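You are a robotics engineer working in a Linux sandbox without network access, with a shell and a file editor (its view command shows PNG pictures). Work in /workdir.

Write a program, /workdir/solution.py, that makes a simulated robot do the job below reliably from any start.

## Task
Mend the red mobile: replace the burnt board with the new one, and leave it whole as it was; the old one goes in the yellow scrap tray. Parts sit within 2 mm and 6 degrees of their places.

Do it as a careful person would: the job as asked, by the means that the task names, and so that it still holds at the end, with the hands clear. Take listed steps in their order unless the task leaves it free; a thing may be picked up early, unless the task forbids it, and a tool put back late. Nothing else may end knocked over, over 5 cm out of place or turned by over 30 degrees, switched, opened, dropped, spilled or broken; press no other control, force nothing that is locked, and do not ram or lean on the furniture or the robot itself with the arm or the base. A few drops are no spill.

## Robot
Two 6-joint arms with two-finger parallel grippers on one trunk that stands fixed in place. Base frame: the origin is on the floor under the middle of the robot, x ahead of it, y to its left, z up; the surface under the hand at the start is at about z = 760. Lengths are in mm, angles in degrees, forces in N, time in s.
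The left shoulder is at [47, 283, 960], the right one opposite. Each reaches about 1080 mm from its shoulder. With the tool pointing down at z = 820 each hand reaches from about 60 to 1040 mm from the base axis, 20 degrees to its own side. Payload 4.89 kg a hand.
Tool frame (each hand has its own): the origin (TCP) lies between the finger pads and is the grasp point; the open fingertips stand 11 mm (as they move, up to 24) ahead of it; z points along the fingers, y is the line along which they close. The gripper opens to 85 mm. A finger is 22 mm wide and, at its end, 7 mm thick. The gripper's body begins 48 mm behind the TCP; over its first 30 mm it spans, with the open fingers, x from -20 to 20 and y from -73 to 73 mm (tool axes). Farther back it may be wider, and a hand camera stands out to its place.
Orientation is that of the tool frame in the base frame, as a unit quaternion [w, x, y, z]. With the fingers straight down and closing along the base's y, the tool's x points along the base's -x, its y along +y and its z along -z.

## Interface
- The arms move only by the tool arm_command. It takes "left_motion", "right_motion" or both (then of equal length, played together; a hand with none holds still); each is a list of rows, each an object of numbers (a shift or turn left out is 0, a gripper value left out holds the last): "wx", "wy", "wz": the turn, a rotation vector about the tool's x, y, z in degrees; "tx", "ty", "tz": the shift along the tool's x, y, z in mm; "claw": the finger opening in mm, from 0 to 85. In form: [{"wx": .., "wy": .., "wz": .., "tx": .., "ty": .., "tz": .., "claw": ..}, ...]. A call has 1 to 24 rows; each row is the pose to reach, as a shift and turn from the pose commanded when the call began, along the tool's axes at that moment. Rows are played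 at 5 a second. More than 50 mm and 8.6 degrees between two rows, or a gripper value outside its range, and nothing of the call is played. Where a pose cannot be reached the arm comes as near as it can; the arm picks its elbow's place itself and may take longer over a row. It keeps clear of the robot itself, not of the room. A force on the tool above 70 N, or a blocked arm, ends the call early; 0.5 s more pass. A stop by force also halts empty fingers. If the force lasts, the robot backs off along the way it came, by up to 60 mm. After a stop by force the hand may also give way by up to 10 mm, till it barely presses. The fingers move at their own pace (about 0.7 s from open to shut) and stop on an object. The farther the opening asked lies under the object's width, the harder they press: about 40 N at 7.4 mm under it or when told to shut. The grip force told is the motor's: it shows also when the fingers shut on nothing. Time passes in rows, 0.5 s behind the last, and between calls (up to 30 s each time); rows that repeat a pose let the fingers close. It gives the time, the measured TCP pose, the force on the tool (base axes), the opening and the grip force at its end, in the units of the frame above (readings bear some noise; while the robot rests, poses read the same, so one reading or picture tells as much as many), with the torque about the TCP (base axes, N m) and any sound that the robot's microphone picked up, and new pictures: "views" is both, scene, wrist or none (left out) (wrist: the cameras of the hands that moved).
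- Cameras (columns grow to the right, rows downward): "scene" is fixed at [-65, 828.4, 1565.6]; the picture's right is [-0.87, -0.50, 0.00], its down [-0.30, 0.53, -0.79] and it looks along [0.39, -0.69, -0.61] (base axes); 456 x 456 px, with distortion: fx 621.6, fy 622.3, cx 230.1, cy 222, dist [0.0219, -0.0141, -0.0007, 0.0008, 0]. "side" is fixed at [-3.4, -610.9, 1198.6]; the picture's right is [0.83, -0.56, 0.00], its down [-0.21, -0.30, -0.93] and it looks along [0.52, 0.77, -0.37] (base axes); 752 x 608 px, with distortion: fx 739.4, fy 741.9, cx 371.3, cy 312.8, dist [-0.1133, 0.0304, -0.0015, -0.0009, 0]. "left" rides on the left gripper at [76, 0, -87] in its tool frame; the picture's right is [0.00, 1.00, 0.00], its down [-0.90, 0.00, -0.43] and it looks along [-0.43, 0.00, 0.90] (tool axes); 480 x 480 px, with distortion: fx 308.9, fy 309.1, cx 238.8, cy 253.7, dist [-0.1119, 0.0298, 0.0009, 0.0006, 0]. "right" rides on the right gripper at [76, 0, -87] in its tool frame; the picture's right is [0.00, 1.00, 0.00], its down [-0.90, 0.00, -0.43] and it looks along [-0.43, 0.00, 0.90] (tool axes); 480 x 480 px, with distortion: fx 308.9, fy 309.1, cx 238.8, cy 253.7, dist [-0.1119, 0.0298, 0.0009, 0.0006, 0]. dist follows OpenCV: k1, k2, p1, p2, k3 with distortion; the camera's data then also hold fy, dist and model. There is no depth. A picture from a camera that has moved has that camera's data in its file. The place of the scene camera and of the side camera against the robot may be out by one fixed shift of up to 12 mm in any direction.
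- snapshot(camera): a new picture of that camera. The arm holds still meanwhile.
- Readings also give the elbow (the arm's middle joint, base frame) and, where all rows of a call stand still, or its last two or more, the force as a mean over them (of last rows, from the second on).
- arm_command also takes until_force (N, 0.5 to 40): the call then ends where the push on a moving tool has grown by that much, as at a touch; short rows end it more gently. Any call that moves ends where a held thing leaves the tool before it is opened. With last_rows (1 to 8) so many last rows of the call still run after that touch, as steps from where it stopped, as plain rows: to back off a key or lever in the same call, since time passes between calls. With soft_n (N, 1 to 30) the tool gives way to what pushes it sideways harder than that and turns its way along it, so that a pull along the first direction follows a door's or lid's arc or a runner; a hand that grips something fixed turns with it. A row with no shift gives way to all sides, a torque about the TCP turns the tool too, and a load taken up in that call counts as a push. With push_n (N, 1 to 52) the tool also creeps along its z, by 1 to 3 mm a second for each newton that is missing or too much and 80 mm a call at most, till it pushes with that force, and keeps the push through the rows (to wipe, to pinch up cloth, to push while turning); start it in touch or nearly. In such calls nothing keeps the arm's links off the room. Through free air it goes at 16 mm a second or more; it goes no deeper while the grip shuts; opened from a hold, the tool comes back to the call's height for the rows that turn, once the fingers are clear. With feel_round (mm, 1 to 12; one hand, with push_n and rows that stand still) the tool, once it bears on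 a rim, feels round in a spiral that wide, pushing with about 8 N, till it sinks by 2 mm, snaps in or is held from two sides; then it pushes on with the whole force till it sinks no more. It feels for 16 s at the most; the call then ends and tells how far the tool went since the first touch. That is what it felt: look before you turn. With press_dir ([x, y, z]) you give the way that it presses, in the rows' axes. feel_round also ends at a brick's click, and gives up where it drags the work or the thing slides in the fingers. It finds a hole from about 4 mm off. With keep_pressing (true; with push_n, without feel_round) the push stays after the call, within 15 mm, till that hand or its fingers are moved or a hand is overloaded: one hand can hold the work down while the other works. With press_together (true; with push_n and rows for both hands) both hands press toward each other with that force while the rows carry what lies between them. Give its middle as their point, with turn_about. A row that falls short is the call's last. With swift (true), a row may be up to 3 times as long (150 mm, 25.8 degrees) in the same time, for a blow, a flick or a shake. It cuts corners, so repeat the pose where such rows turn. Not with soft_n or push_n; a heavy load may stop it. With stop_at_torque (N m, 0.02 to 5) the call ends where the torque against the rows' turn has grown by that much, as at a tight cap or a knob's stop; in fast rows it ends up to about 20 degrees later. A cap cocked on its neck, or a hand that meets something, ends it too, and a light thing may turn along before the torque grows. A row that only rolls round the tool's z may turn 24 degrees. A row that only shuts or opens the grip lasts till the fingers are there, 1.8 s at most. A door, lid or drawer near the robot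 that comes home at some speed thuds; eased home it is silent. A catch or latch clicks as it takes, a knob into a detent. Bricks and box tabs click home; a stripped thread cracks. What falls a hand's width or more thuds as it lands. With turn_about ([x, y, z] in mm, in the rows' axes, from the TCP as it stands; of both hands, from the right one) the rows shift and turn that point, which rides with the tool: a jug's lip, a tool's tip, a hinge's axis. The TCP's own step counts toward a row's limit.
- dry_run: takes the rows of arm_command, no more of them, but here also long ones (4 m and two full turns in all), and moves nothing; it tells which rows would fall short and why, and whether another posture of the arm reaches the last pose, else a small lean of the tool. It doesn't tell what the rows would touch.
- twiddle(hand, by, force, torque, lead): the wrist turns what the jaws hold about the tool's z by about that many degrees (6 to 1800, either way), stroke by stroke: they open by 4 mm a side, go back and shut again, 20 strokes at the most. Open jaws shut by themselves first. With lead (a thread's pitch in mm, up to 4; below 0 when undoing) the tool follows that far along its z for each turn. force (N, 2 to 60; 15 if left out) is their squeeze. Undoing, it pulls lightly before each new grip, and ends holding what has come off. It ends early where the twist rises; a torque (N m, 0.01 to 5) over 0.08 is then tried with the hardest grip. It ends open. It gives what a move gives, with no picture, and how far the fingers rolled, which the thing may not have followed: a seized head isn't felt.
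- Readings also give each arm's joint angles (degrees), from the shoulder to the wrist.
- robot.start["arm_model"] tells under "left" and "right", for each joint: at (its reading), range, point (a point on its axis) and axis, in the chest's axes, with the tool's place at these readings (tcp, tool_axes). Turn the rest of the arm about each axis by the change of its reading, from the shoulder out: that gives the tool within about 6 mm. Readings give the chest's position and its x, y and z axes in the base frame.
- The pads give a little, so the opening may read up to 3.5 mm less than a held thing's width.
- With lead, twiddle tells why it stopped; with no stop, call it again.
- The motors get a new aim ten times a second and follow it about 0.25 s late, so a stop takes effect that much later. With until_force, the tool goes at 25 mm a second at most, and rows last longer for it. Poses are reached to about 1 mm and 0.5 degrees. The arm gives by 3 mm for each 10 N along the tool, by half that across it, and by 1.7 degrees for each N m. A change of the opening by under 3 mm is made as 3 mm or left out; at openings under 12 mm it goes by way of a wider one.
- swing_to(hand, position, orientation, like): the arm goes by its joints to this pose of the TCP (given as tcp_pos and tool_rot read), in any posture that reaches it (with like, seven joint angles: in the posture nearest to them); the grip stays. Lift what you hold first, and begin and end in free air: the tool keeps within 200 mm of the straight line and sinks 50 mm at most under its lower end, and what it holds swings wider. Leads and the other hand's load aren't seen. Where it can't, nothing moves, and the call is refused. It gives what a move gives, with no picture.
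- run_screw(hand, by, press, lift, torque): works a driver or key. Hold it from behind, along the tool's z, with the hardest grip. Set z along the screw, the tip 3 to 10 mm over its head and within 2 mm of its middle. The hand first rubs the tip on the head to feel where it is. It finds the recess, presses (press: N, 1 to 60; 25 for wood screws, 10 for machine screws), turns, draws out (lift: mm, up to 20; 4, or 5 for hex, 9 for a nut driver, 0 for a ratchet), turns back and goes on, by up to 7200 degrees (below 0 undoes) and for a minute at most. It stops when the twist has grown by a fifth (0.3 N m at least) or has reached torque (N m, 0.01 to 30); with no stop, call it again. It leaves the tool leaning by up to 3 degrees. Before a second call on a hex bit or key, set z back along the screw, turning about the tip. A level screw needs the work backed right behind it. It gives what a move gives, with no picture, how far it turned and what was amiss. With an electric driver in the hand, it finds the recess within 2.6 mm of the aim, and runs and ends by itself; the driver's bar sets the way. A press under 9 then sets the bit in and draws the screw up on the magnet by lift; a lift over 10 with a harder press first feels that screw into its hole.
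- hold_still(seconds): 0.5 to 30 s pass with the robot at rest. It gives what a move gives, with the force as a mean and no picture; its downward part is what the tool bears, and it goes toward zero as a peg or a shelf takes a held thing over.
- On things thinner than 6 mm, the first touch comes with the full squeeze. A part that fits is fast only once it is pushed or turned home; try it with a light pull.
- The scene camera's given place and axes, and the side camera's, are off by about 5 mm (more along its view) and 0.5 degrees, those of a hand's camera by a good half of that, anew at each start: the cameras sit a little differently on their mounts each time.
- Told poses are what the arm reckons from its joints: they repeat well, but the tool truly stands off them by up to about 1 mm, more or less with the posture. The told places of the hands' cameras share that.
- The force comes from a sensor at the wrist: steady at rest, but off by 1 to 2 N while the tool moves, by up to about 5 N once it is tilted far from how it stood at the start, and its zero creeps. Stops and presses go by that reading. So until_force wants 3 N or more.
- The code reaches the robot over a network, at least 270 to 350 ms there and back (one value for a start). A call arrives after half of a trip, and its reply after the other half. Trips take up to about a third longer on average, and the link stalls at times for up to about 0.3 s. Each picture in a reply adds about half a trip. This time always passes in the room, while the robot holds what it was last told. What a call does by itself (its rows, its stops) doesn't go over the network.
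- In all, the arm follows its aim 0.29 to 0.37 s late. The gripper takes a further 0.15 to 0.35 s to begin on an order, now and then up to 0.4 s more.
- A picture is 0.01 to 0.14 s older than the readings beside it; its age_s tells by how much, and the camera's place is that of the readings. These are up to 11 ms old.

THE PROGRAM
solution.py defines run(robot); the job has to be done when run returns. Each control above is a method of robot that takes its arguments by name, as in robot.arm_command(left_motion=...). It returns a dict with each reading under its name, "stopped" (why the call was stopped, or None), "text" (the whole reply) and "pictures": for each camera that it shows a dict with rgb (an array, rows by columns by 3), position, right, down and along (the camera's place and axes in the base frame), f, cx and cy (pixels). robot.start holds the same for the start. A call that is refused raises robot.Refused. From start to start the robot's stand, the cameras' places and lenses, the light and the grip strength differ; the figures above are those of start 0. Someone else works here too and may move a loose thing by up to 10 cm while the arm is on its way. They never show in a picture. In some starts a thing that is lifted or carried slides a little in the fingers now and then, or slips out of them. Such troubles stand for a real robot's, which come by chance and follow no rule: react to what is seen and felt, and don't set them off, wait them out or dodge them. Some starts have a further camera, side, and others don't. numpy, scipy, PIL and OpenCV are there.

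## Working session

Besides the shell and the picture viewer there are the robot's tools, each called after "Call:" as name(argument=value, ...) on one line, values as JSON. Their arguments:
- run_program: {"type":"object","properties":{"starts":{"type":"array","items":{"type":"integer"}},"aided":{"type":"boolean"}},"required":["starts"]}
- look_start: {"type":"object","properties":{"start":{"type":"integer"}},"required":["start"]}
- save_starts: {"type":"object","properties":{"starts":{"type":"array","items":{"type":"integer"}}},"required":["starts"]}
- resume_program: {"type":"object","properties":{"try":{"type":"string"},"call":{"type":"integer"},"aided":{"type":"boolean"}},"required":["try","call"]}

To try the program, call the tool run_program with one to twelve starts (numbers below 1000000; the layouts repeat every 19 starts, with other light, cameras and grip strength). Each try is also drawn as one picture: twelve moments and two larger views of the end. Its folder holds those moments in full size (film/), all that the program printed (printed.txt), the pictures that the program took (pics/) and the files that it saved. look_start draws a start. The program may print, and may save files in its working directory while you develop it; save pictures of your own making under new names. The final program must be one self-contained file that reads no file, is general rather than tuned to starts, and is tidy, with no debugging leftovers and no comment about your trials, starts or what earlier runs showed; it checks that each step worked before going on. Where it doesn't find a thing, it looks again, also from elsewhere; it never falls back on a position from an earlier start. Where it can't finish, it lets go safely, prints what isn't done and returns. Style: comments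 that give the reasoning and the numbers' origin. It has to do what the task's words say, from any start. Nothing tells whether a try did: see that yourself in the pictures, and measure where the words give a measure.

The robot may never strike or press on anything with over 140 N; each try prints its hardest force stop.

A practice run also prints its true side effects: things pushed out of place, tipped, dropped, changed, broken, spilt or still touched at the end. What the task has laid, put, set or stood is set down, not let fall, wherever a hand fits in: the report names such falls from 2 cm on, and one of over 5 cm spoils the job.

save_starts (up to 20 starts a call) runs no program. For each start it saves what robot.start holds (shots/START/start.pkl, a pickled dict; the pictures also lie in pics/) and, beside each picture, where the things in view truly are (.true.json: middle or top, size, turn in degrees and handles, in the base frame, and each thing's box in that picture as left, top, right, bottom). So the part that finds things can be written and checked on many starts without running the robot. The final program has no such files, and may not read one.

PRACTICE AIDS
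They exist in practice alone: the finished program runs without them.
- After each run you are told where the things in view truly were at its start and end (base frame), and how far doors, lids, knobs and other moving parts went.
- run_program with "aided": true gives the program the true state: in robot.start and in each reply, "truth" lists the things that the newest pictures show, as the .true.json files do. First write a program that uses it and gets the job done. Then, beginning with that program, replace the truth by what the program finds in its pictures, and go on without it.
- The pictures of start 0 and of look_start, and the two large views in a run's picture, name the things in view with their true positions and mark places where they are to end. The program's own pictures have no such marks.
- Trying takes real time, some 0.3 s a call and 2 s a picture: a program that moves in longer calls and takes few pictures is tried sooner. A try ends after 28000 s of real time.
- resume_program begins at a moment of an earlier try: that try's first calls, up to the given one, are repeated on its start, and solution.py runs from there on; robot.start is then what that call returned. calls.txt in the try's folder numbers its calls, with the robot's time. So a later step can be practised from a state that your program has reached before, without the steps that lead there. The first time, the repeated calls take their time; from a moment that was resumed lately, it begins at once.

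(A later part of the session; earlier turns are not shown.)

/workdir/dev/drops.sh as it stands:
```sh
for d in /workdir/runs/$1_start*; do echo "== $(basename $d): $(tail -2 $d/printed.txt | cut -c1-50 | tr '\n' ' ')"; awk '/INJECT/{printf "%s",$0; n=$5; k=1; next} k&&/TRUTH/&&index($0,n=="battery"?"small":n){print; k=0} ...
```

Call:
run_program(starts=[113,114,115,116,117,118], aided=true)

```text
start 113: the program ran to its end; ended at 1122 s after 672 calls; force stops 0; side effects: none; picture: runs/029_start113/film.png
truly, at the start (base frame, mm): new board middle [465.0, 165.0, 777.0], turned -90.0 degrees; keypad shell middle [455.0, -10.0, 787.0], turned -90.0 degrees; battery cover middle [455.0, -10.0, 792.0], turned -90.0 degrees; yellow scrap tray top [445.0, -215.0, 770.0], turned -90.0 degrees; leaflet middle [645.0, 30.0, 893.0], turned -90.0 degrees; precision screwdriver middle [786.0, -228.0, 770.0], turned 60.0 degrees; cleaning brush middle [812.0, -267.0, 772.0], turned 63.0 degrees; suction cup middle [650.0, 290.0, 781.0], turned 90.0 degrees; screwdriver swivel cap middle [816.0, -175.0, 770.0], turned to -0.0 degrees (shut 0.0, open 360.0); sim card middle [780.0, -405.0, 762.0], turned 92.0 degrees; phone holder middle [455.0, -17.0, 775.0], turned -90.0 degrees; sim card middle [780.0, -426.0, 762.0], turned -177.0 degrees; fingerprint sensor middle [811.0, -420.0, 763.0], turned 86.0 degrees; volume key middle [762.0, -458.0, 763.0], turned 67.0 degrees; repair mat middle [875.0, -325.0, 762.0], turned 90.0 degrees; scrap tray middle [445.0, -215.0, 775.0], turned -90.0 degrees
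truly, at the end (base frame, mm): new board middle [455.0, -22.0, 790.0], turned -90.0 degrees; keypad shell middle [455.0, -10.0, 787.0], turned -90.0 degrees; battery cover middle [455.0, -10.0, 792.0], turned -90.0 degrees; burnt board middle [445.0, -218.0, 774.0], turned -90.0 degrees; yellow scrap tray top [445.0, -215.0, 770.0], turned -90.0 degrees; scrap tray middle [445.0, -215.0, 775.0], turned -90.0 degrees; phone holder middle [455.0, -18.0, 775.0], turned -90.0 degrees; job board middle [405.0, -10.0, 766.0], turned -90.0 degrees; leaflet middle [645.0, 30.0, 893.0], turned -90.0 degrees; picture frame strut middle [475.0, -676.0, 798.0], turned to 0.0 degrees (shut -88.0, open 0.0); picture frame middle [553.0, -676.0, 818.0], turned 90.0 degrees; precision screwdriver middle [786.0, -228.0, 770.0], turned 60.0 degrees; screwdriver swivel cap middle [816.0, -175.0, 770.0], turned to -0.0 degrees (shut 0.0, open 360.0); cleaning brush middle [812.0, -267.0, 772.0], turned 63.0 degrees; inner frame middle [834.0, -108.0, 766.0], turned -1.0 degrees; back cover middle [839.0, -105.0, 761.0], turned 0.0 degrees
truly, parts that move: screwdriver swivel cap turns from 0 (shut) to 360 (open) degrees: -0 at the start, -0 to -0 on the way, -0 at the end; picture frame strut turns from -88 (shut) to 0 (open) degrees: 0 at the start, 0 to 0 on the way, 0 at the end
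Trouble: the held thing left the tool.
Trouble: the held thing left the tool.
Trouble: the fingers find no room beside the aerial clip.
Trouble: the held thing left the tool.
Trouble: stopped in row 2 (left hand): the held thing left the tool; the commanded pose is now the measured one.
Trouble: the held thing left the tool.
Trouble: the held thing left the tool.
Trouble: the held thing left the tool.
Trouble: stopped in row 4 (left hand): the held thing left the tool; the commanded pose is now the measured one.
Trouble: the held thing left the tool.
Trouble: stopped in row 3 (left hand): the held thing left the tool; the commanded pose is now the measured one.
Trouble: the aerial clip isn't gripped.
Trouble: the held thing left the tool.
Trouble: stopped in row 5 (left hand): the held thing left the tool; the commanded pose is now the measured one.
The mobile is mended.
calls 672 time 1120.9 pics 199

start 114: the program ran to its end; ended at 857 s after 506 calls; force stops 0; side effects: none; picture: runs/029_start114/film.png
truly, at the start (base frame, mm): new board middle [415.0, 215.0, 777.0], turned -90.0 degrees; keypad shell middle [405.0, 40.0, 787.0], turned -90.0 degrees; battery cover middle [405.0, 40.0, 792.0], turned -90.0 degrees; yellow scrap tray top [395.0, -165.0, 770.0], turned -90.0 degrees; suction cup middle [600.0, 340.0, 781.0], turned 90.0 degrees; leaflet middle [595.0, 80.0, 893.0], turned -90.0 degrees; warming plate middle [635.0, 600.0, 794.0], turned 90.0 degrees; magnifying glass middle [795.0, 510.0, 769.0], turned 98.0 degrees; precision screwdriver middle [736.0, -178.0, 770.0], turned 60.0 degrees; screwdriver swivel cap middle [766.0, -125.0, 770.0], turned to -0.0 degrees (shut 0.0, open 360.0); cleaning brush middle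 [762.0, -217.0, 772.0], turned 63.0 degrees; scrap tray middle [395.0, -165.0, 775.0], turned -90.0 degrees; inner frame middle [784.0, -58.0, 766.0], turned -1.0 degrees; back cover middle [789.0, -55.0, 761.0], turned 0.0 degrees; warming plate heat dial middle [714.0, 677.0, 788.0], turned to 0.0 degrees (shut 0.0, open 240.0); swollen battery middle [925.0, 349.0, 764.0], turned 98.0 degrees
truly, at the end (base frame, mm): new board middle [405.0, 28.0, 790.0], turned -90.0 degrees; keypad shell middle [405.0, 40.0, 787.0], turned -90.0 degrees; battery cover middle [405.0, 40.0, 792.0], turned -90.0 degrees; burnt board middle [394.0, -168.0, 774.0], turned -90.0 degrees; yellow scrap tray top [395.0, -165.0, 770.0], turned -90.0 degrees; scrap tray middle [395.0, -165.0, 775.0], turned -90.0 degrees; phone holder middle [405.0, 33.0, 775.0], turned -90.0 degrees; job board middle [355.0, 40.0, 766.0], turned -90.0 degrees; leaflet middle [595.0, 80.0, 893.0], turned -90.0 degrees; picture frame strut middle [425.0, -626.0, 798.0], turned to 0.0 degrees (shut -88.0, open 0.0); picture frame middle [503.0, -626.0, 818.0], turned 90.0 degrees; inner frame middle [784.0, -58.0, 766.0], turned -1.0 degrees; sim card middle [730.0, -355.0, 762.0], turned 92.0 degrees; back cover middle [789.0, -55.0, 761.0], turned 0.0 degrees
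truly, parts that move: screwdriver swivel cap turns from 0 (shut) to 360 (open) degrees: -0 at the start, -0 to -0 on the way, -0 at the end; warming plate heat dial turns from 0 (shut) to 240 (open) degrees: 0 at the start, 0 to 0 on the way, 0 at the end; picture frame strut turns from -88 (shut) to 0 (open) degrees: 0 at the start, 0 to 0 on the way, 0 at the end
Trouble: the held thing left the tool.
Trouble: the held thing left the tool.
Trouble: the held thing left the tool.
Trouble: the held thing left the tool.
Trouble: the held thing left the tool.
Trouble: the held thing left the tool.
Trouble: stopped in row 11 (left hand): the held thing left the tool; the commanded pose is now the measured one.
Trouble: the held thing left the tool.
Trouble: the held thing left the tool.
The mobile is mended.
calls 506 time 856.6 pics 141

start 115: the program ran to its end; ended at 911 s after 534 calls; force stops 0; side effects: none; picture: runs/029_start115/film.png
truly, at the start (base frame, mm): new board middle [515.0, 115.0, 777.0], turned -90.0 degrees; keypad shell middle [505.0, -60.0, 787.0], turned -90.0 degrees; battery cover middle [505.0, -60.0, 792.0], turned -90.0 degrees; yellow scrap tray top [495.0, -265.0, 770.0], turned -90.0 degrees; scrap tray middle [495.0, -265.0, 775.0], turned -90.0 degrees; precision screwdriver middle [836.0, -277.0, 770.0], turned 61.0 degrees; cleaning brush middle [862.0, -317.0, 772.0], turned 63.0 degrees; sim card middle [830.0, -455.0, 762.0], turned 92.0 degrees; screwdriver swivel cap middle [866.0, -225.0, 770.0], turned to -0.0 degrees (shut 0.0, open 360.0); leaflet middle [695.0, -20.0, 893.0], turned -90.0 degrees; sim tray middle [837.0, -498.0, 765.0], turned 95.0 degrees; suction cup middle [700.0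, 240.0, 781.0], turned 90.0 degrees; repair mat middle [925.0, -375.0, 762.0], turned 90.0 degrees; inner frame middle [885.0, -158.0, 766.0], turned -1.0 degrees; pry tool middle [924.0, -260.0, 763.0], turned 54.0 degrees; phone holder middle [505.0, -67.0, 775.0], turned -90.0 degrees
truly, at the end (base frame, mm): new board middle [505.0, -72.0, 790.0], turned -89.0 degrees; keypad shell middle [505.0, -60.0, 787.0], turned -90.0 degrees; battery cover middle [505.0, -60.0, 792.0], turned -90.0 degrees; burnt board middle [513.0, -233.0, 774.0], turned -89.0 degrees; yellow scrap tray top [495.0, -265.0, 770.0], turned -90.0 degrees; scrap tray middle [495.0, -265.0, 775.0], turned -90.0 degrees; phone holder middle [505.0, -67.0, 775.0], turned -90.0 degrees; job board middle [455.0, -60.0, 766.0], turned -90.0 degrees; leaflet middle [695.0, -20.0, 893.0], turned -90.0 degrees; precision screwdriver middle [836.0, -277.0, 770.0], turned 61.0 degrees; picture frame strut middle [525.0, -726.0, 798.0], turned to 0.0 degrees (shut -88.0, open 0.0); screwdriver swivel cap middle [866.0, -225.0, 770.0], turned to -0.0 degrees (shut 0.0, open 360.0); cleaning brush middle [862.0, -317.0, 772.0], turned 63.0 degrees; inner frame middle [885.0, -158.0, 766.0], turned -1.0 degrees; picture frame middle [603.0, -726.0, 818.0], turned 90.0 degrees; back cover middle [889.0, -155.0, 761.0], turned 1.0 degrees
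truly, parts that move: screwdriver swivel cap turns from 0 (shut) to 360 (open) degrees: -0 at the start, -0 to -0 on the way, -0 at the end; picture frame strut turns from -88 (shut) to 0 (open) degrees: 0 at the start, 0 to 0 on the way, 0 at the end
Trouble: the held thing left the tool.
Trouble: the held thing left the tool.
Trouble: the aerial clip isn't gripped.
Trouble: the aerial clip isn't gripped.
Trouble: the aerial clip isn't gripped.
Trouble: the held thing left the tool.
Trouble: the held thing left the tool.
Trouble: the held thing left the tool.
Trouble: the held thing left the tool.
Trouble: the held thing left the tool.
Trouble: the held thing left the tool.
The mobile is mended.
calls 534 time 910.3 pics 149

start 116: the program ran to its end; ended at 479 s after 265 calls; force stops 0; side effects: none; picture: runs/029_start116/film.png
truly, at the start (base frame, mm): new board middle [465.0, 115.0, 777.0], turned -90.0 degrees; keypad shell middle [455.0, -60.0, 787.0], turned -90.0 degrees; battery cover middle [455.0, -60.0, 792.0], turned -90.0 degrees; yellow scrap tray top [445.0, -265.0, 770.0], turned -90.0 degrees; scrap tray middle [445.0, -265.0, 775.0], turned -90.0 degrees; suction cup middle [650.0, 240.0, 781.0], turned 90.0 degrees; leaflet middle [645.0, -20.0, 893.0], turned -90.0 degrees; phone holder middle [455.0, -67.0, 775.0], turned -90.0 degrees; precision screwdriver middle [786.0, -278.0, 770.0], turned 60.0 degrees; cleaning brush middle [812.0, -317.0, 772.0], turned 63.0 degrees; job board middle [405.0, -60.0, 766.0], turned -90.0 degrees; screwdriver swivel cap middle [816.0, -225.0, 770.0], turned to -0.0 degrees (shut 0.0, open 360.0); sim card middle [780.0, -455.0, 762.0], turned 92.0 degrees; sim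 card middle [780.0, -476.0, 762.0], turned -177.0 degrees; warming plate middle [685.0, 500.0, 794.0], turned 90.0 degrees; inner frame middle [834.0, -158.0, 766.0], turned -1.0 degrees
truly, at the end (base frame, mm): new board middle [465.0, 115.0, 777.0], turned -90.0 degrees; small battery middle [455.0, -80.0, 791.0], turned -90.0 degrees; keypad shell middle [455.0, -60.0, 787.0], turned -90.0 degrees; aerial clip middle [452.0, -31.0, 793.0], turned 90.0 degrees; battery cover middle [343.0, 0.0, 772.0], turned -1.0 degrees; burnt board middle [455.0, -72.0, 790.0], turned -90.0 degrees; yellow scrap tray top [445.0, -265.0, 770.0], turned -90.0 degrees; phone holder middle [455.0, -67.0, 775.0], turned -90.0 degrees; job board middle [405.0, -60.0, 766.0], turned -90.0 degrees; leaflet middle [645.0, -20.0, 893.0], turned -90.0 degrees; scrap tray middle [445.0, -265.0, 775.0], turned -90.0 degrees; suction cup middle [650.0, 240.0, 781.0], turned 90.0 degrees; picture frame strut middle [475.0, -726.0, 798.0], turned to 0.0 degrees (shut -88.0, open 0.0); picture frame middle [553.0, -726.0, 818.0], turned 90.0 degrees; inner frame middle [834.0, -158.0, 766.0], turned -1.0 degrees; back cover middle [839.0, -155.0, 761.0], turned 0.0 degrees
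truly, parts that move: screwdriver swivel cap turns from 0 (shut) to 360 (open) degrees: -0 at the start, -0 to -0 on the way, -0 at the end; picture frame strut turns from -88 (shut) to 0 (open) degrees: 0 at the start, 0 to 0 on the way, 0 at the end
Trouble: the held thing left the tool.
Trouble: the held thing left the tool.
Trouble: the aerial clip can't be measured.
Trouble: the aerial clip has moved.
Trouble: the fingers find no room beside the aerial clip.
Trouble: the aerial clip has moved.
Trouble: the aerial clip has moved.
Not done: take off the aerial clip, take off the battery, scrap the burnt board, put in the new board, put in the battery, put in the aerial clip, put in the cover, see that the burnt board is still in the tray.
calls 265 time 478.7 pics 92

start 117: the program ran to its end; ended at 283 s after 172 calls; force stops 0; side effects: none; picture: runs/029_start117/film.png
truly, at the start (base frame, mm): new board middle [415.0, 165.0, 777.0], turned -90.0 degrees; keypad shell middle [405.0, -10.0, 787.0], turned -90.0 degrees; battery cover middle [405.0, -10.0, 792.0], turned -90.0 degrees; yellow scrap tray top [395.0, -215.0, 770.0], turned -90.0 degrees; suction cup middle [600.0, 290.0, 781.0], turned 90.0 degrees; sim card middle [730.0, -405.0, 762.0], turned 92.0 degrees; cleaning brush middle [762.0, -267.0, 772.0], turned 63.0 degrees; sim card middle [730.0, -426.0, 762.0], turned -177.0 degrees; volume key middle [713.0, -457.0, 763.0], turned 67.0 degrees; sim tray middle [737.0, -448.0, 765.0], turned 95.0 degrees; fingerprint sensor middle [761.0, -419.0, 763.0], turned 86.0 degrees; precision screwdriver middle [736.0, -227.0, 770.0], turned 61.0 degrees; leaflet middle [595.0, 30.0, 893.0], turned -90.0 degrees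; repair mat middle [825.0, -325.0, 762.0], turned 90.0 degrees; speaker cover middle [797.0, -450.0, 763.0], turned 76.0 degrees; screwdriver swivel cap middle [766.0, -175.0, 770.0], turned to -0.0 degrees (shut 0.0, open 360.0)
truly, at the end (base frame, mm): new board middle [415.0, 165.0, 777.0], turned -90.0 degrees; small battery middle [404.0, -30.0, 791.0], turned -88.0 degrees; keypad shell middle [404.0, -10.0, 787.0], turned -89.0 degrees; aerial clip middle [403.0, 17.0, 792.0], turned -87.0 degrees; battery cover middle [293.0, 26.0, 772.0], turned 0.0 degrees; burnt board middle [404.0, -22.0, 790.0], turned -89.0 degrees; yellow scrap tray top [395.0, -215.0, 770.0], turned -90.0 degrees; phone holder middle [404.0, -17.0, 775.0], turned -89.0 degrees; job board middle [355.0, -10.0, 766.0], turned -90.0 degrees; leaflet middle [595.0, 30.0, 893.0], turned -90.0 degrees; scrap tray middle [395.0, -215.0, 775.0], turned -90.0 degrees; picture frame strut middle [425.0, -676.0, 798.0], turned to 0.0 degrees (shut -88.0, open 0.0); picture frame middle [503.0, -676.0, 818.0], turned 90.0 degrees; suction cup middle [600.0, 290.0, 781.0], turned 90.0 degrees; inner frame middle [785.0, -108.0, 766.0], turned -1.0 degrees; back cover middle [789.0, -105.0, 761.0], turned 1.0 degrees
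truly, parts that move: screwdriver swivel cap turns from 0 (shut) to 360 (open) degrees: -0 at the start, -0 to -0 on the way, -0 at the end; picture frame strut turns from -88 (shut) to 0 (open) degrees: 0 at the start, 0 to 0 on the way, 0 at the end
Trouble: the held thing left the tool.
Trouble: the held thing left the tool.
Trouble: the aerial clip isn't gripped.
Trouble: the aerial clip isn't gripped.
Trouble: the aerial clip isn't gripped.
Trouble: stopped in row 1 (left hand): the held thing left the tool; the commanded pose is now the measured one.
Trouble: the aerial clip isn't gripped.
Not done: take off the aerial clip, take off the battery, scrap the burnt board, put in the new board, put in the battery, put in the aerial clip, put in the cover, see that the burnt board is still in the tray.
calls 172 time 283.3 pics 50

start 118: the program ran to its end; ended at 772 s after 451 calls; force stops 0; side effects: none; picture: runs/029_start118/film.png
truly, at the start (base frame, mm): new board middle [465.0, 165.0, 777.0], turned -90.0 degrees; keypad shell middle [455.0, -10.0, 787.0], turned -90.0 degrees; battery cover middle [455.0, -10.0, 792.0], turned -90.0 degrees; yellow scrap tray top [445.0, -215.0, 770.0], turned -90.0 degrees; leaflet middle [645.0, 30.0, 893.0], turned -90.0 degrees; cleaning brush middle [812.0, -267.0, 772.0], turned 63.0 degrees; sim card middle [780.0, -405.0, 762.0], turned 92.0 degrees; precision screwdriver middle [786.0, -227.0, 770.0], turned 61.0 degrees; sim card middle [780.0, -426.0, 762.0], turned -177.0 degrees; suction cup middle [650.0, 290.0, 781.0], turned 90.0 degrees; volume key middle [763.0, -457.0, 763.0], turned 67.0 degrees; scrap tray middle [445.0, -215.0, 775.0], turned -90.0 degrees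; sim tray middle [787.0, -448.0, 765.0], turned 95.0 degrees; screwdriver swivel cap middle [816.0, -175.0, 770.0], turned to -0.0 degrees (shut 0.0, open 360.0); repair mat middle [875.0, -325.0, 762.0], turned 90.0 degrees; phone holder middle [455.0, -17.0, 775.0], turned -90.0 degrees
truly, at the end (base frame, mm): new board middle [455.0, -22.0, 790.0], turned -90.0 degrees; keypad shell middle [455.0, -10.0, 787.0], turned -90.0 degrees; battery cover middle [455.0, -10.0, 792.0], turned -90.0 degrees; burnt board middle [443.0, -218.0, 774.0], turned -90.0 degrees; yellow scrap tray top [445.0, -215.0, 770.0], turned -90.0 degrees; scrap tray middle [445.0, -215.0, 775.0], turned -90.0 degrees; phone holder middle [455.0, -17.0, 775.0], turned -90.0 degrees; job board middle [405.0, -10.0, 766.0], turned -90.0 degrees; leaflet middle [645.0, 30.0, 893.0], turned -90.0 degrees; picture frame strut middle [475.0, -676.0, 798.0], turned to 0.0 degrees (shut -88.0, open 0.0); picture frame middle [553.0, -676.0, 818.0], turned 90.0 degrees; precision screwdriver middle [786.0, -227.0, 770.0], turned 61.0 degrees; screwdriver swivel cap middle [816.0, -175.0, 770.0], turned to -0.0 degrees (shut 0.0, open 360.0); cleaning brush middle [812.0, -267.0, 772.0], turned 63.0 degrees; inner frame middle [835.0, -108.0, 766.0], turned -1.0 degrees; back cover middle [839.0, -105.0, 761.0], turned 1.0 degrees
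truly, parts that move: screwdriver swivel cap turns from 0 (shut) to 360 (open) degrees: -0 at the start, -0 to -0 on the way, -0 at the end; picture frame strut turns from -88 (shut) to 0 (open) degrees: 0 at the start, 0 to 0 on the way, 0 at the end
Trouble: the held thing left the tool.
Trouble: the held thing left the tool.
Trouble: the held thing left the tool.
Trouble: the held thing left the tool.
Trouble: the held thing left the tool.
Trouble: the held thing left the tool.
Trouble: the held thing left the tool.
Trouble: the held thing left the tool.
The mobile is mended.
calls 451 time 771.8 pics 125
```

```bash
cd /workdir; sh dev/drops.sh 029 | grep -v "TROUBLE" | sed -E 's/Grip\(//; s/endwise=//' | cut -c1-110; grep -h "TRUTH aerial" runs/029_start113/trace.txt | sed 's/  */ /g' | cut -c1-80
```

```text
== 029_start113: The mobile is mended. calls 672 time 1120.9 pics 199 
 42 77.6 cover 0.50 [398.4, -40.2, 827.3] -> [398, -40, 787] 88 16 [765, 809]
 89 157 aerial clip 0.33 [453.6, 17.6, 827] -> [454, 18, 792] 6 19 [786, 797]
111 189.5 > take (aerial clip y=0, width=13.6, tips=1.5, True))
148 243.3 > take (aerial clip y=0, width=13.6, tips=1.5, True))
193 315.8 battery 0.15 [439, -11.4, 827.8] -> [394, -16, 777] 90 19 [766, 789]
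272 449.7 burnt board 0.22 [451.9, -39.1, 829.4] -> [452, -62, 792] 0 0 [788, 796]
330 539.8 new board 0.71 [457.2, 63.4, 829.3] -> [455, 84, 782] -7 19 [766, 799]
395 644.9 battery 0.79 [433, -5.5, 827.9] -> [397, -7, 778] 90 21 [766, 790]
492 823.5 aerial clip 0.80 [455.4, 14.8, 827.7] -> [450, 5, 794] 2 10 [788, 800]
595 981.4 cover 0.36 [378.2, 57.3, 826.3] -> [378, 57, 782] 95 10 [765, 798]
== 029_start114: The mobile is mended. calls 506 time 856.6 pics 141 
 40 73.9 cover 0.40 [360.7, 17.6, 826.1] -> [362, 17, 790] 89 20 [766, 815]
 87 156.1 aerial clip 0.14 [405.2, 65.2, 826.9] -> [405, 62, 793] -2 0 [790, 796]
133 228 battery 0.65 [340.8, 104.9, 827.5] -> [341, 104, 783] 90 5 [777, 788]
181 311.9 burnt board 0.06 [404, 47.7, 829.7] -> [404, 16, 792] 1 3 [786, 798]
239 405.4 new board 0.31 [411.9, 188.2, 828.7] -> [412, 160, 774] -2 6 [766, 781]
303 511.8 battery 0.24 [311.5, 124.3, 828.1] -> [316, 123, 775] 90 24 [766, 785]
399 674.1 aerial clip 0.61 [405.2, 71.2, 827.6] -> [405, 68, 792] 4 21 [786, 798]
458 767.4 cover 0.20 [315.4, 79.9, 826.7] -> [316, 79, 780] 89 9 [766, 794]
== 029_start115: The mobile is mended. calls 534 time 910.3 pics 149 
 41 77.6 cover 0.70 [426.3, -102.5, 826.5] -> [426, -102, 782] 90 10 [766, 797]
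 88 158.7 aerial clip 0.50 [504.9, -27, 826.9] -> [505, -30, 791] 1 17 [786, 796]
180 302.4 battery 0.43 [461.5, -34.2, 827.3] -> [463, -35, 786] 93 13 [777, 795]
228 386.2 burnt board 0.06 [504.5, -52.1, 827.9] -> [505, -82, 791] 0 2 [786, 796]
286 479.7 new board 0.84 [506.8, -10.5, 829] -> [509, -40, 797] 1 8 [788, 806]
343 570.9 battery 0.81 [485.2, -60.2, 827.3] -> [472, -60, 789] 89 24 [775, 802]
408 686.3 aerial clip 0.45 [506, -26.2, 826.6] -> [507, -28, 793] 0 17 [786, 800]
468 784.4 cover 0.62 [461.9, -51.3, 825.9] -> [460, -53, 789] 90 18 [765, 813]
== 029_start116: Not done: take off the aerial clip, take off the b calls 265 time 478.7 pics 92 
 42 81.1 cover 0.25 [426.2, -75, 826.9] -> [421, -73, 792] 91 21 [765, 819]
 89 167.9 aerial clip 0.75 [455.2, -19.9, 827.8] -> [453, -27, 794] 0 71 [786, 801]
190 355.8 > take (aerial clip y=0, width=13.6, tips=1.5, True))
228 414.3 > take (aerial clip y=0, width=13.6, tips=1.5, True))
254 457.1 > take (aerial clip y=0, width=13.6, tips=1.5, True))
== 029_start117: Not done: take off the aerial clip, take off the b calls 172 time 283.3 pics 50 
 42 77.1 cover 0.56 [340.7, -43.4, 826.7] -> [341, -43, 786] 88 15 [765, 807]
 89 159 aerial clip 0.33 [404.7, 17.9, 826.9] -> [405, 17, 792] 1 26 [786, 798]
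== 029_start118: The mobile is mended. calls 451 time 771.8 pics 125 
 42 77.5 cover 0.31 [419.4, -28.3, 826.8] -> [419, -28, 792] 90 22 [766, 819]
 89 162.2 aerial clip 0.15 [453.5, 13.9, 827.7] -> [453, 12, 795] 0 8 [789, 800]
135 236.2 battery 0.80 [373.9, -26.7, 828.1] -> [374, -26, 769] 89 0 [766, 772]
168 294.7 burnt board 0.29 [451.6, -47.4, 829.7] -> [450, -84, 788] 0 10 [778, 799]
226 388.3 new board 0.41 [459.9, 118.7, 829.1] -> [457, 88, 781] 2 16 [766, 795]
285 486.6 battery 0.28 [396, -27.8, 827.7] -> [403, -22, 780] 94 24 [766, 793]
344 585.9 aerial clip 0.56 [454.1, 20.7, 827] -> [454, 20, 791] 4 18 [786, 797]
403 681.7 cover 0.54 [403.3, 14, 827.4] -> [404, 14, 788] 89 16 [765, 810]
 46 87.7 TRUTH aerial clip [455.0, 8.0, 793.0] 0.0 0 [790.0, 796.0]
 93 167.2 TRUTH aerial clip [454.0, 18.0, 792.0] 6.0 19 [786.0, 797.0]
107 184.1 TRUTH aerial clip [454.0, 18.0, 792.0] 5.0 19 [786.0, 797.0]
111 189.5 TRUTH aerial clip [454.0, 18.0, 792.0] 4.0 20 [786.0, 797.0]
119 202.9 TRUTH aerial clip [454.0, 18.0, 792.0] 2.0 20 [786.0, 797.0]
156 256.4 TRUTH aerial clip [454.0, 18.0, 791.0] 2.0 19 [786.0, 797.0]
159 262.4 TRUTH aerial clip [454.0, 18.0, 792.0] 2.0 19 [786.0, 797.0]
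165 271.2 TRUTH aerial clip [454.0, 19.0, 792.0] 2.0 19 [786.0, 797.0]
177 292.2 TRUTH aerial clip [457.0, 33.0, 792.0] 0.0 6 [787.0, 796.0]
235 398.8 TRUTH aerial clip [458.0, 33.0, 792.0] 1.0 6 [787.0, 796.0]
247 418.1 TRUTH aerial clip [458.0, 33.0, 792.0] 0.0 6 [787.0, 796.0]
313 517.3 TRUTH aerial clip [459.0, 33.0, 791.0] 0.0 7 [787.0, 796.0]
333 550.5 TRUTH aerial clip [456.0, 37.0, 792.0] -2.0 26 [786.0, 798.0]
361 594.0 TRUTH aerial clip [456.0, 36.0, 792.0] -3.0 10 [786.0, 797.0]
374 617.3 TRUTH aerial clip [457.0, 37.0, 791.0] -8.0 10 [786.0, 797.0]
399 656.3 TRUTH aerial clip [457.0, 37.0, 791.0] -10.0 10 [786.0, 797.0]
429 713.1 TRUTH aerial clip [457.0, 38.0, 791.0] -11.0 11 [786.0, 797.0]
459 776.1 TRUTH aerial clip [457.0, 38.0, 791.0] -12.0 10 [786.0, 797.0]
471 798.2 TRUTH aerial clip [458.0, 38.0, 791.0] -20.0 13 [786.0, 796.0]
496 833.2 TRUTH aerial clip [450.0, 5.0, 794.0] 2.0 10 [788.0, 800.0]
518 863.0 TRUTH aerial clip [458.0, 4.0, 794.0] -1.0 9 [789.0, 800.0]
537 887.3 TRUTH aerial clip [459.0, 4.0, 794.0] 0.0 10 [788.0, 800.0]
554 910.3 TRUTH aerial clip [455.0, 8.0, 806.0] 0.0 2 [803.0, 810.0]
557 913.6 TRUTH aerial clip [454.0, 9.0, 800.0] 0.0 1 [796.0, 803.0]
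568 938.4 TRUTH aerial clip [455.0, 8.0, 793.0] 0.0 0 [790.0, 796.0]
```

```bash
cd /workdir; for s in 117 115; do echo == $s; sed -n '/INJECT drop aerial/,$p' runs/029_start$s/trace.txt | grep "< locate\| \. {\|TROUBLE\|TRUTH aer" | sed -n 2,15p | sed 's/  */ /g' | cut -c1-120; done; grep -B3 "TROUBLE.*stopped in row" runs/029_start11[34]/trace.txt | grep " \. {.*left the tool" | sed 's/  */ /g' | cut -c1-120; grep -m1 -A3 "> take (aerial" runs/029_start117/trace.txt | head -0; grep "fit n58" runs/029_start117/trace.txt | sed -n 14,15p | cut -c1-60
```

```text
== 117
 90 165.3 . {} [404.7, 17.9, 826.9] F [-0.4, -0.5, 0.2] op 35.3 g 0.1 
 93 169.0 TRUTH aerial clip [405.0, 17.0, 792.0] 1.0 26 [786.0, 798.0]
 95 171.2 < locate = [404.0 22.2 798.6 y0.8 t0.0]
 99 175.2 < locate = [404.6 17.1 790.1 y0.6 t14.7]
103 179.3 < locate = [404.5 16.1 789.3 y0.7 t20.6]
106 186.0 . {'until_force': 3.0} [404.8, 26.9, 812.0] F [-0.7, -1.0, 0.8] op 42.9 g 0.1 
108 188.1 . {} [406.8, 27.7, 815.6] F [2.9, 2.9, 8.1] op 26.4 g 4.3 
108 188.1 TROUBLE take the aerial clip isn't gripped
109 190.5 . {} [407.0, 27.9, 816.2] F [-0.5, -1.3, -0.3] op 36.0 g 0.1 
112 194.6 TRUTH aerial clip [405.0, 17.0, 792.0] 0.0 23 [786.0, 798.0]
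114 196.6 < locate = [404.2 15.8 788.7 y-0.3 t21.7]
118 200.7 < locate = [404.3 16.1 789.3 y-0.4 t21.3]
121 207.6 . {'until_force': 3.0} [404.8, 26.4, 811.4] F [-0.5, -0.8, 1.0] op 43.2 g 0.4 
122 207.6 TRUTH aerial clip [405.0, 17.0, 792.0] 0.0 24 [786.0, 798.0]
== 115
 89 165.8 . {} [504.9, -27.0, 826.9] F [0.2, -0.7, 0.1] op 35.2 g 0.0 
 92 169.4 TRUTH aerial clip [505.0, -30.0, 791.0] 1.0 17 [786.0, 796.0]
 94 171.8 < locate = [504.7 -30.3 788.0 y0.3 t12.7]
 98 175.9 < locate = [504.8 -30.7 787.5 y0.4 t14.5]
102 180.0 < locate = [504.9 -30.6 787.7 y0.5 t14.5]
105 187.6 . {'until_force': 3.0} [504.6, -22.1, 811.4] F [-0.3, -0.3, 1.0] op 43.2 g 0.1 
107 191.0 . {} [504.2, -22.0, 815.3] F [-5.6, -0.7, 11.0] op 28.9 g 8.5 
107 191.0 TROUBLE take the aerial clip isn't gripped
108 193.0 . {} [504.1, -21.9, 815.4] F [-0.5, -0.4, 0.5] op 39.3 g 0.0 
111 197.2 TRUTH aerial clip [506.0, -31.0, 791.0] 1.0 18 [786.0, 797.0]
113 199.3 < locate = [505.9 -31.9 787.7 y0.7 t17.8]
117 203.6 < locate = [505.8 -32.0 787.4 y0.8 t17.6]
120 211.1 . {'until_force': 3.0} [506.2, -22.1, 810.9] F [-0.5, -0.6, 1.3] op 42.8 g 0.2 stopped in row 8 (left hand): t
122 213.3 . {} [506.7, -21.2, 814.9] F [-0.6, 2.8, 9.3] op 26.4 g 4.1 
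runs/029_start113/trace.txt-244 414.6 . {} [454.4, 7.9, 830.0] F [-0.3, -0.4, -0.4] op 17.2 g 0.0 stopped in row 2 (left
runs/029_start113/trace.txt-425 708.1 . {} [443.5, -26.1, 828.0] F [-0.2, 0.0, 0.6] op 23.2 g 0.0 stopped in row 4 (left
runs/029_start113/trace.txt-514 858.4 . {} [449.9, 7.0, 828.6] F [-0.3, 0.5, 0.3] op 22.3 g 0.0 stopped in row 3 (left h
runs/029_start113/trace.txt-618 1024.7 . {} [428.3, 12.2, 827.3] F [-0.5, -0.4, 0.2] op 36.4 g 0.0 stopped in row 5 (lef
runs/029_start114/trace.txt-341 592.3 . {'push_n': 4.0, 'soft_n': 2.0} [409.9, 21.8, 816.9] F [0.4, 0.8, 0.5] op 26.9 g 
144 238.8         fit n58 (v41 v42) q 0.98 [ 0.33  2.23  0.4
148 243.1             fit n58 (v43 v44) q 1.00 [-0.41  0.01 
```

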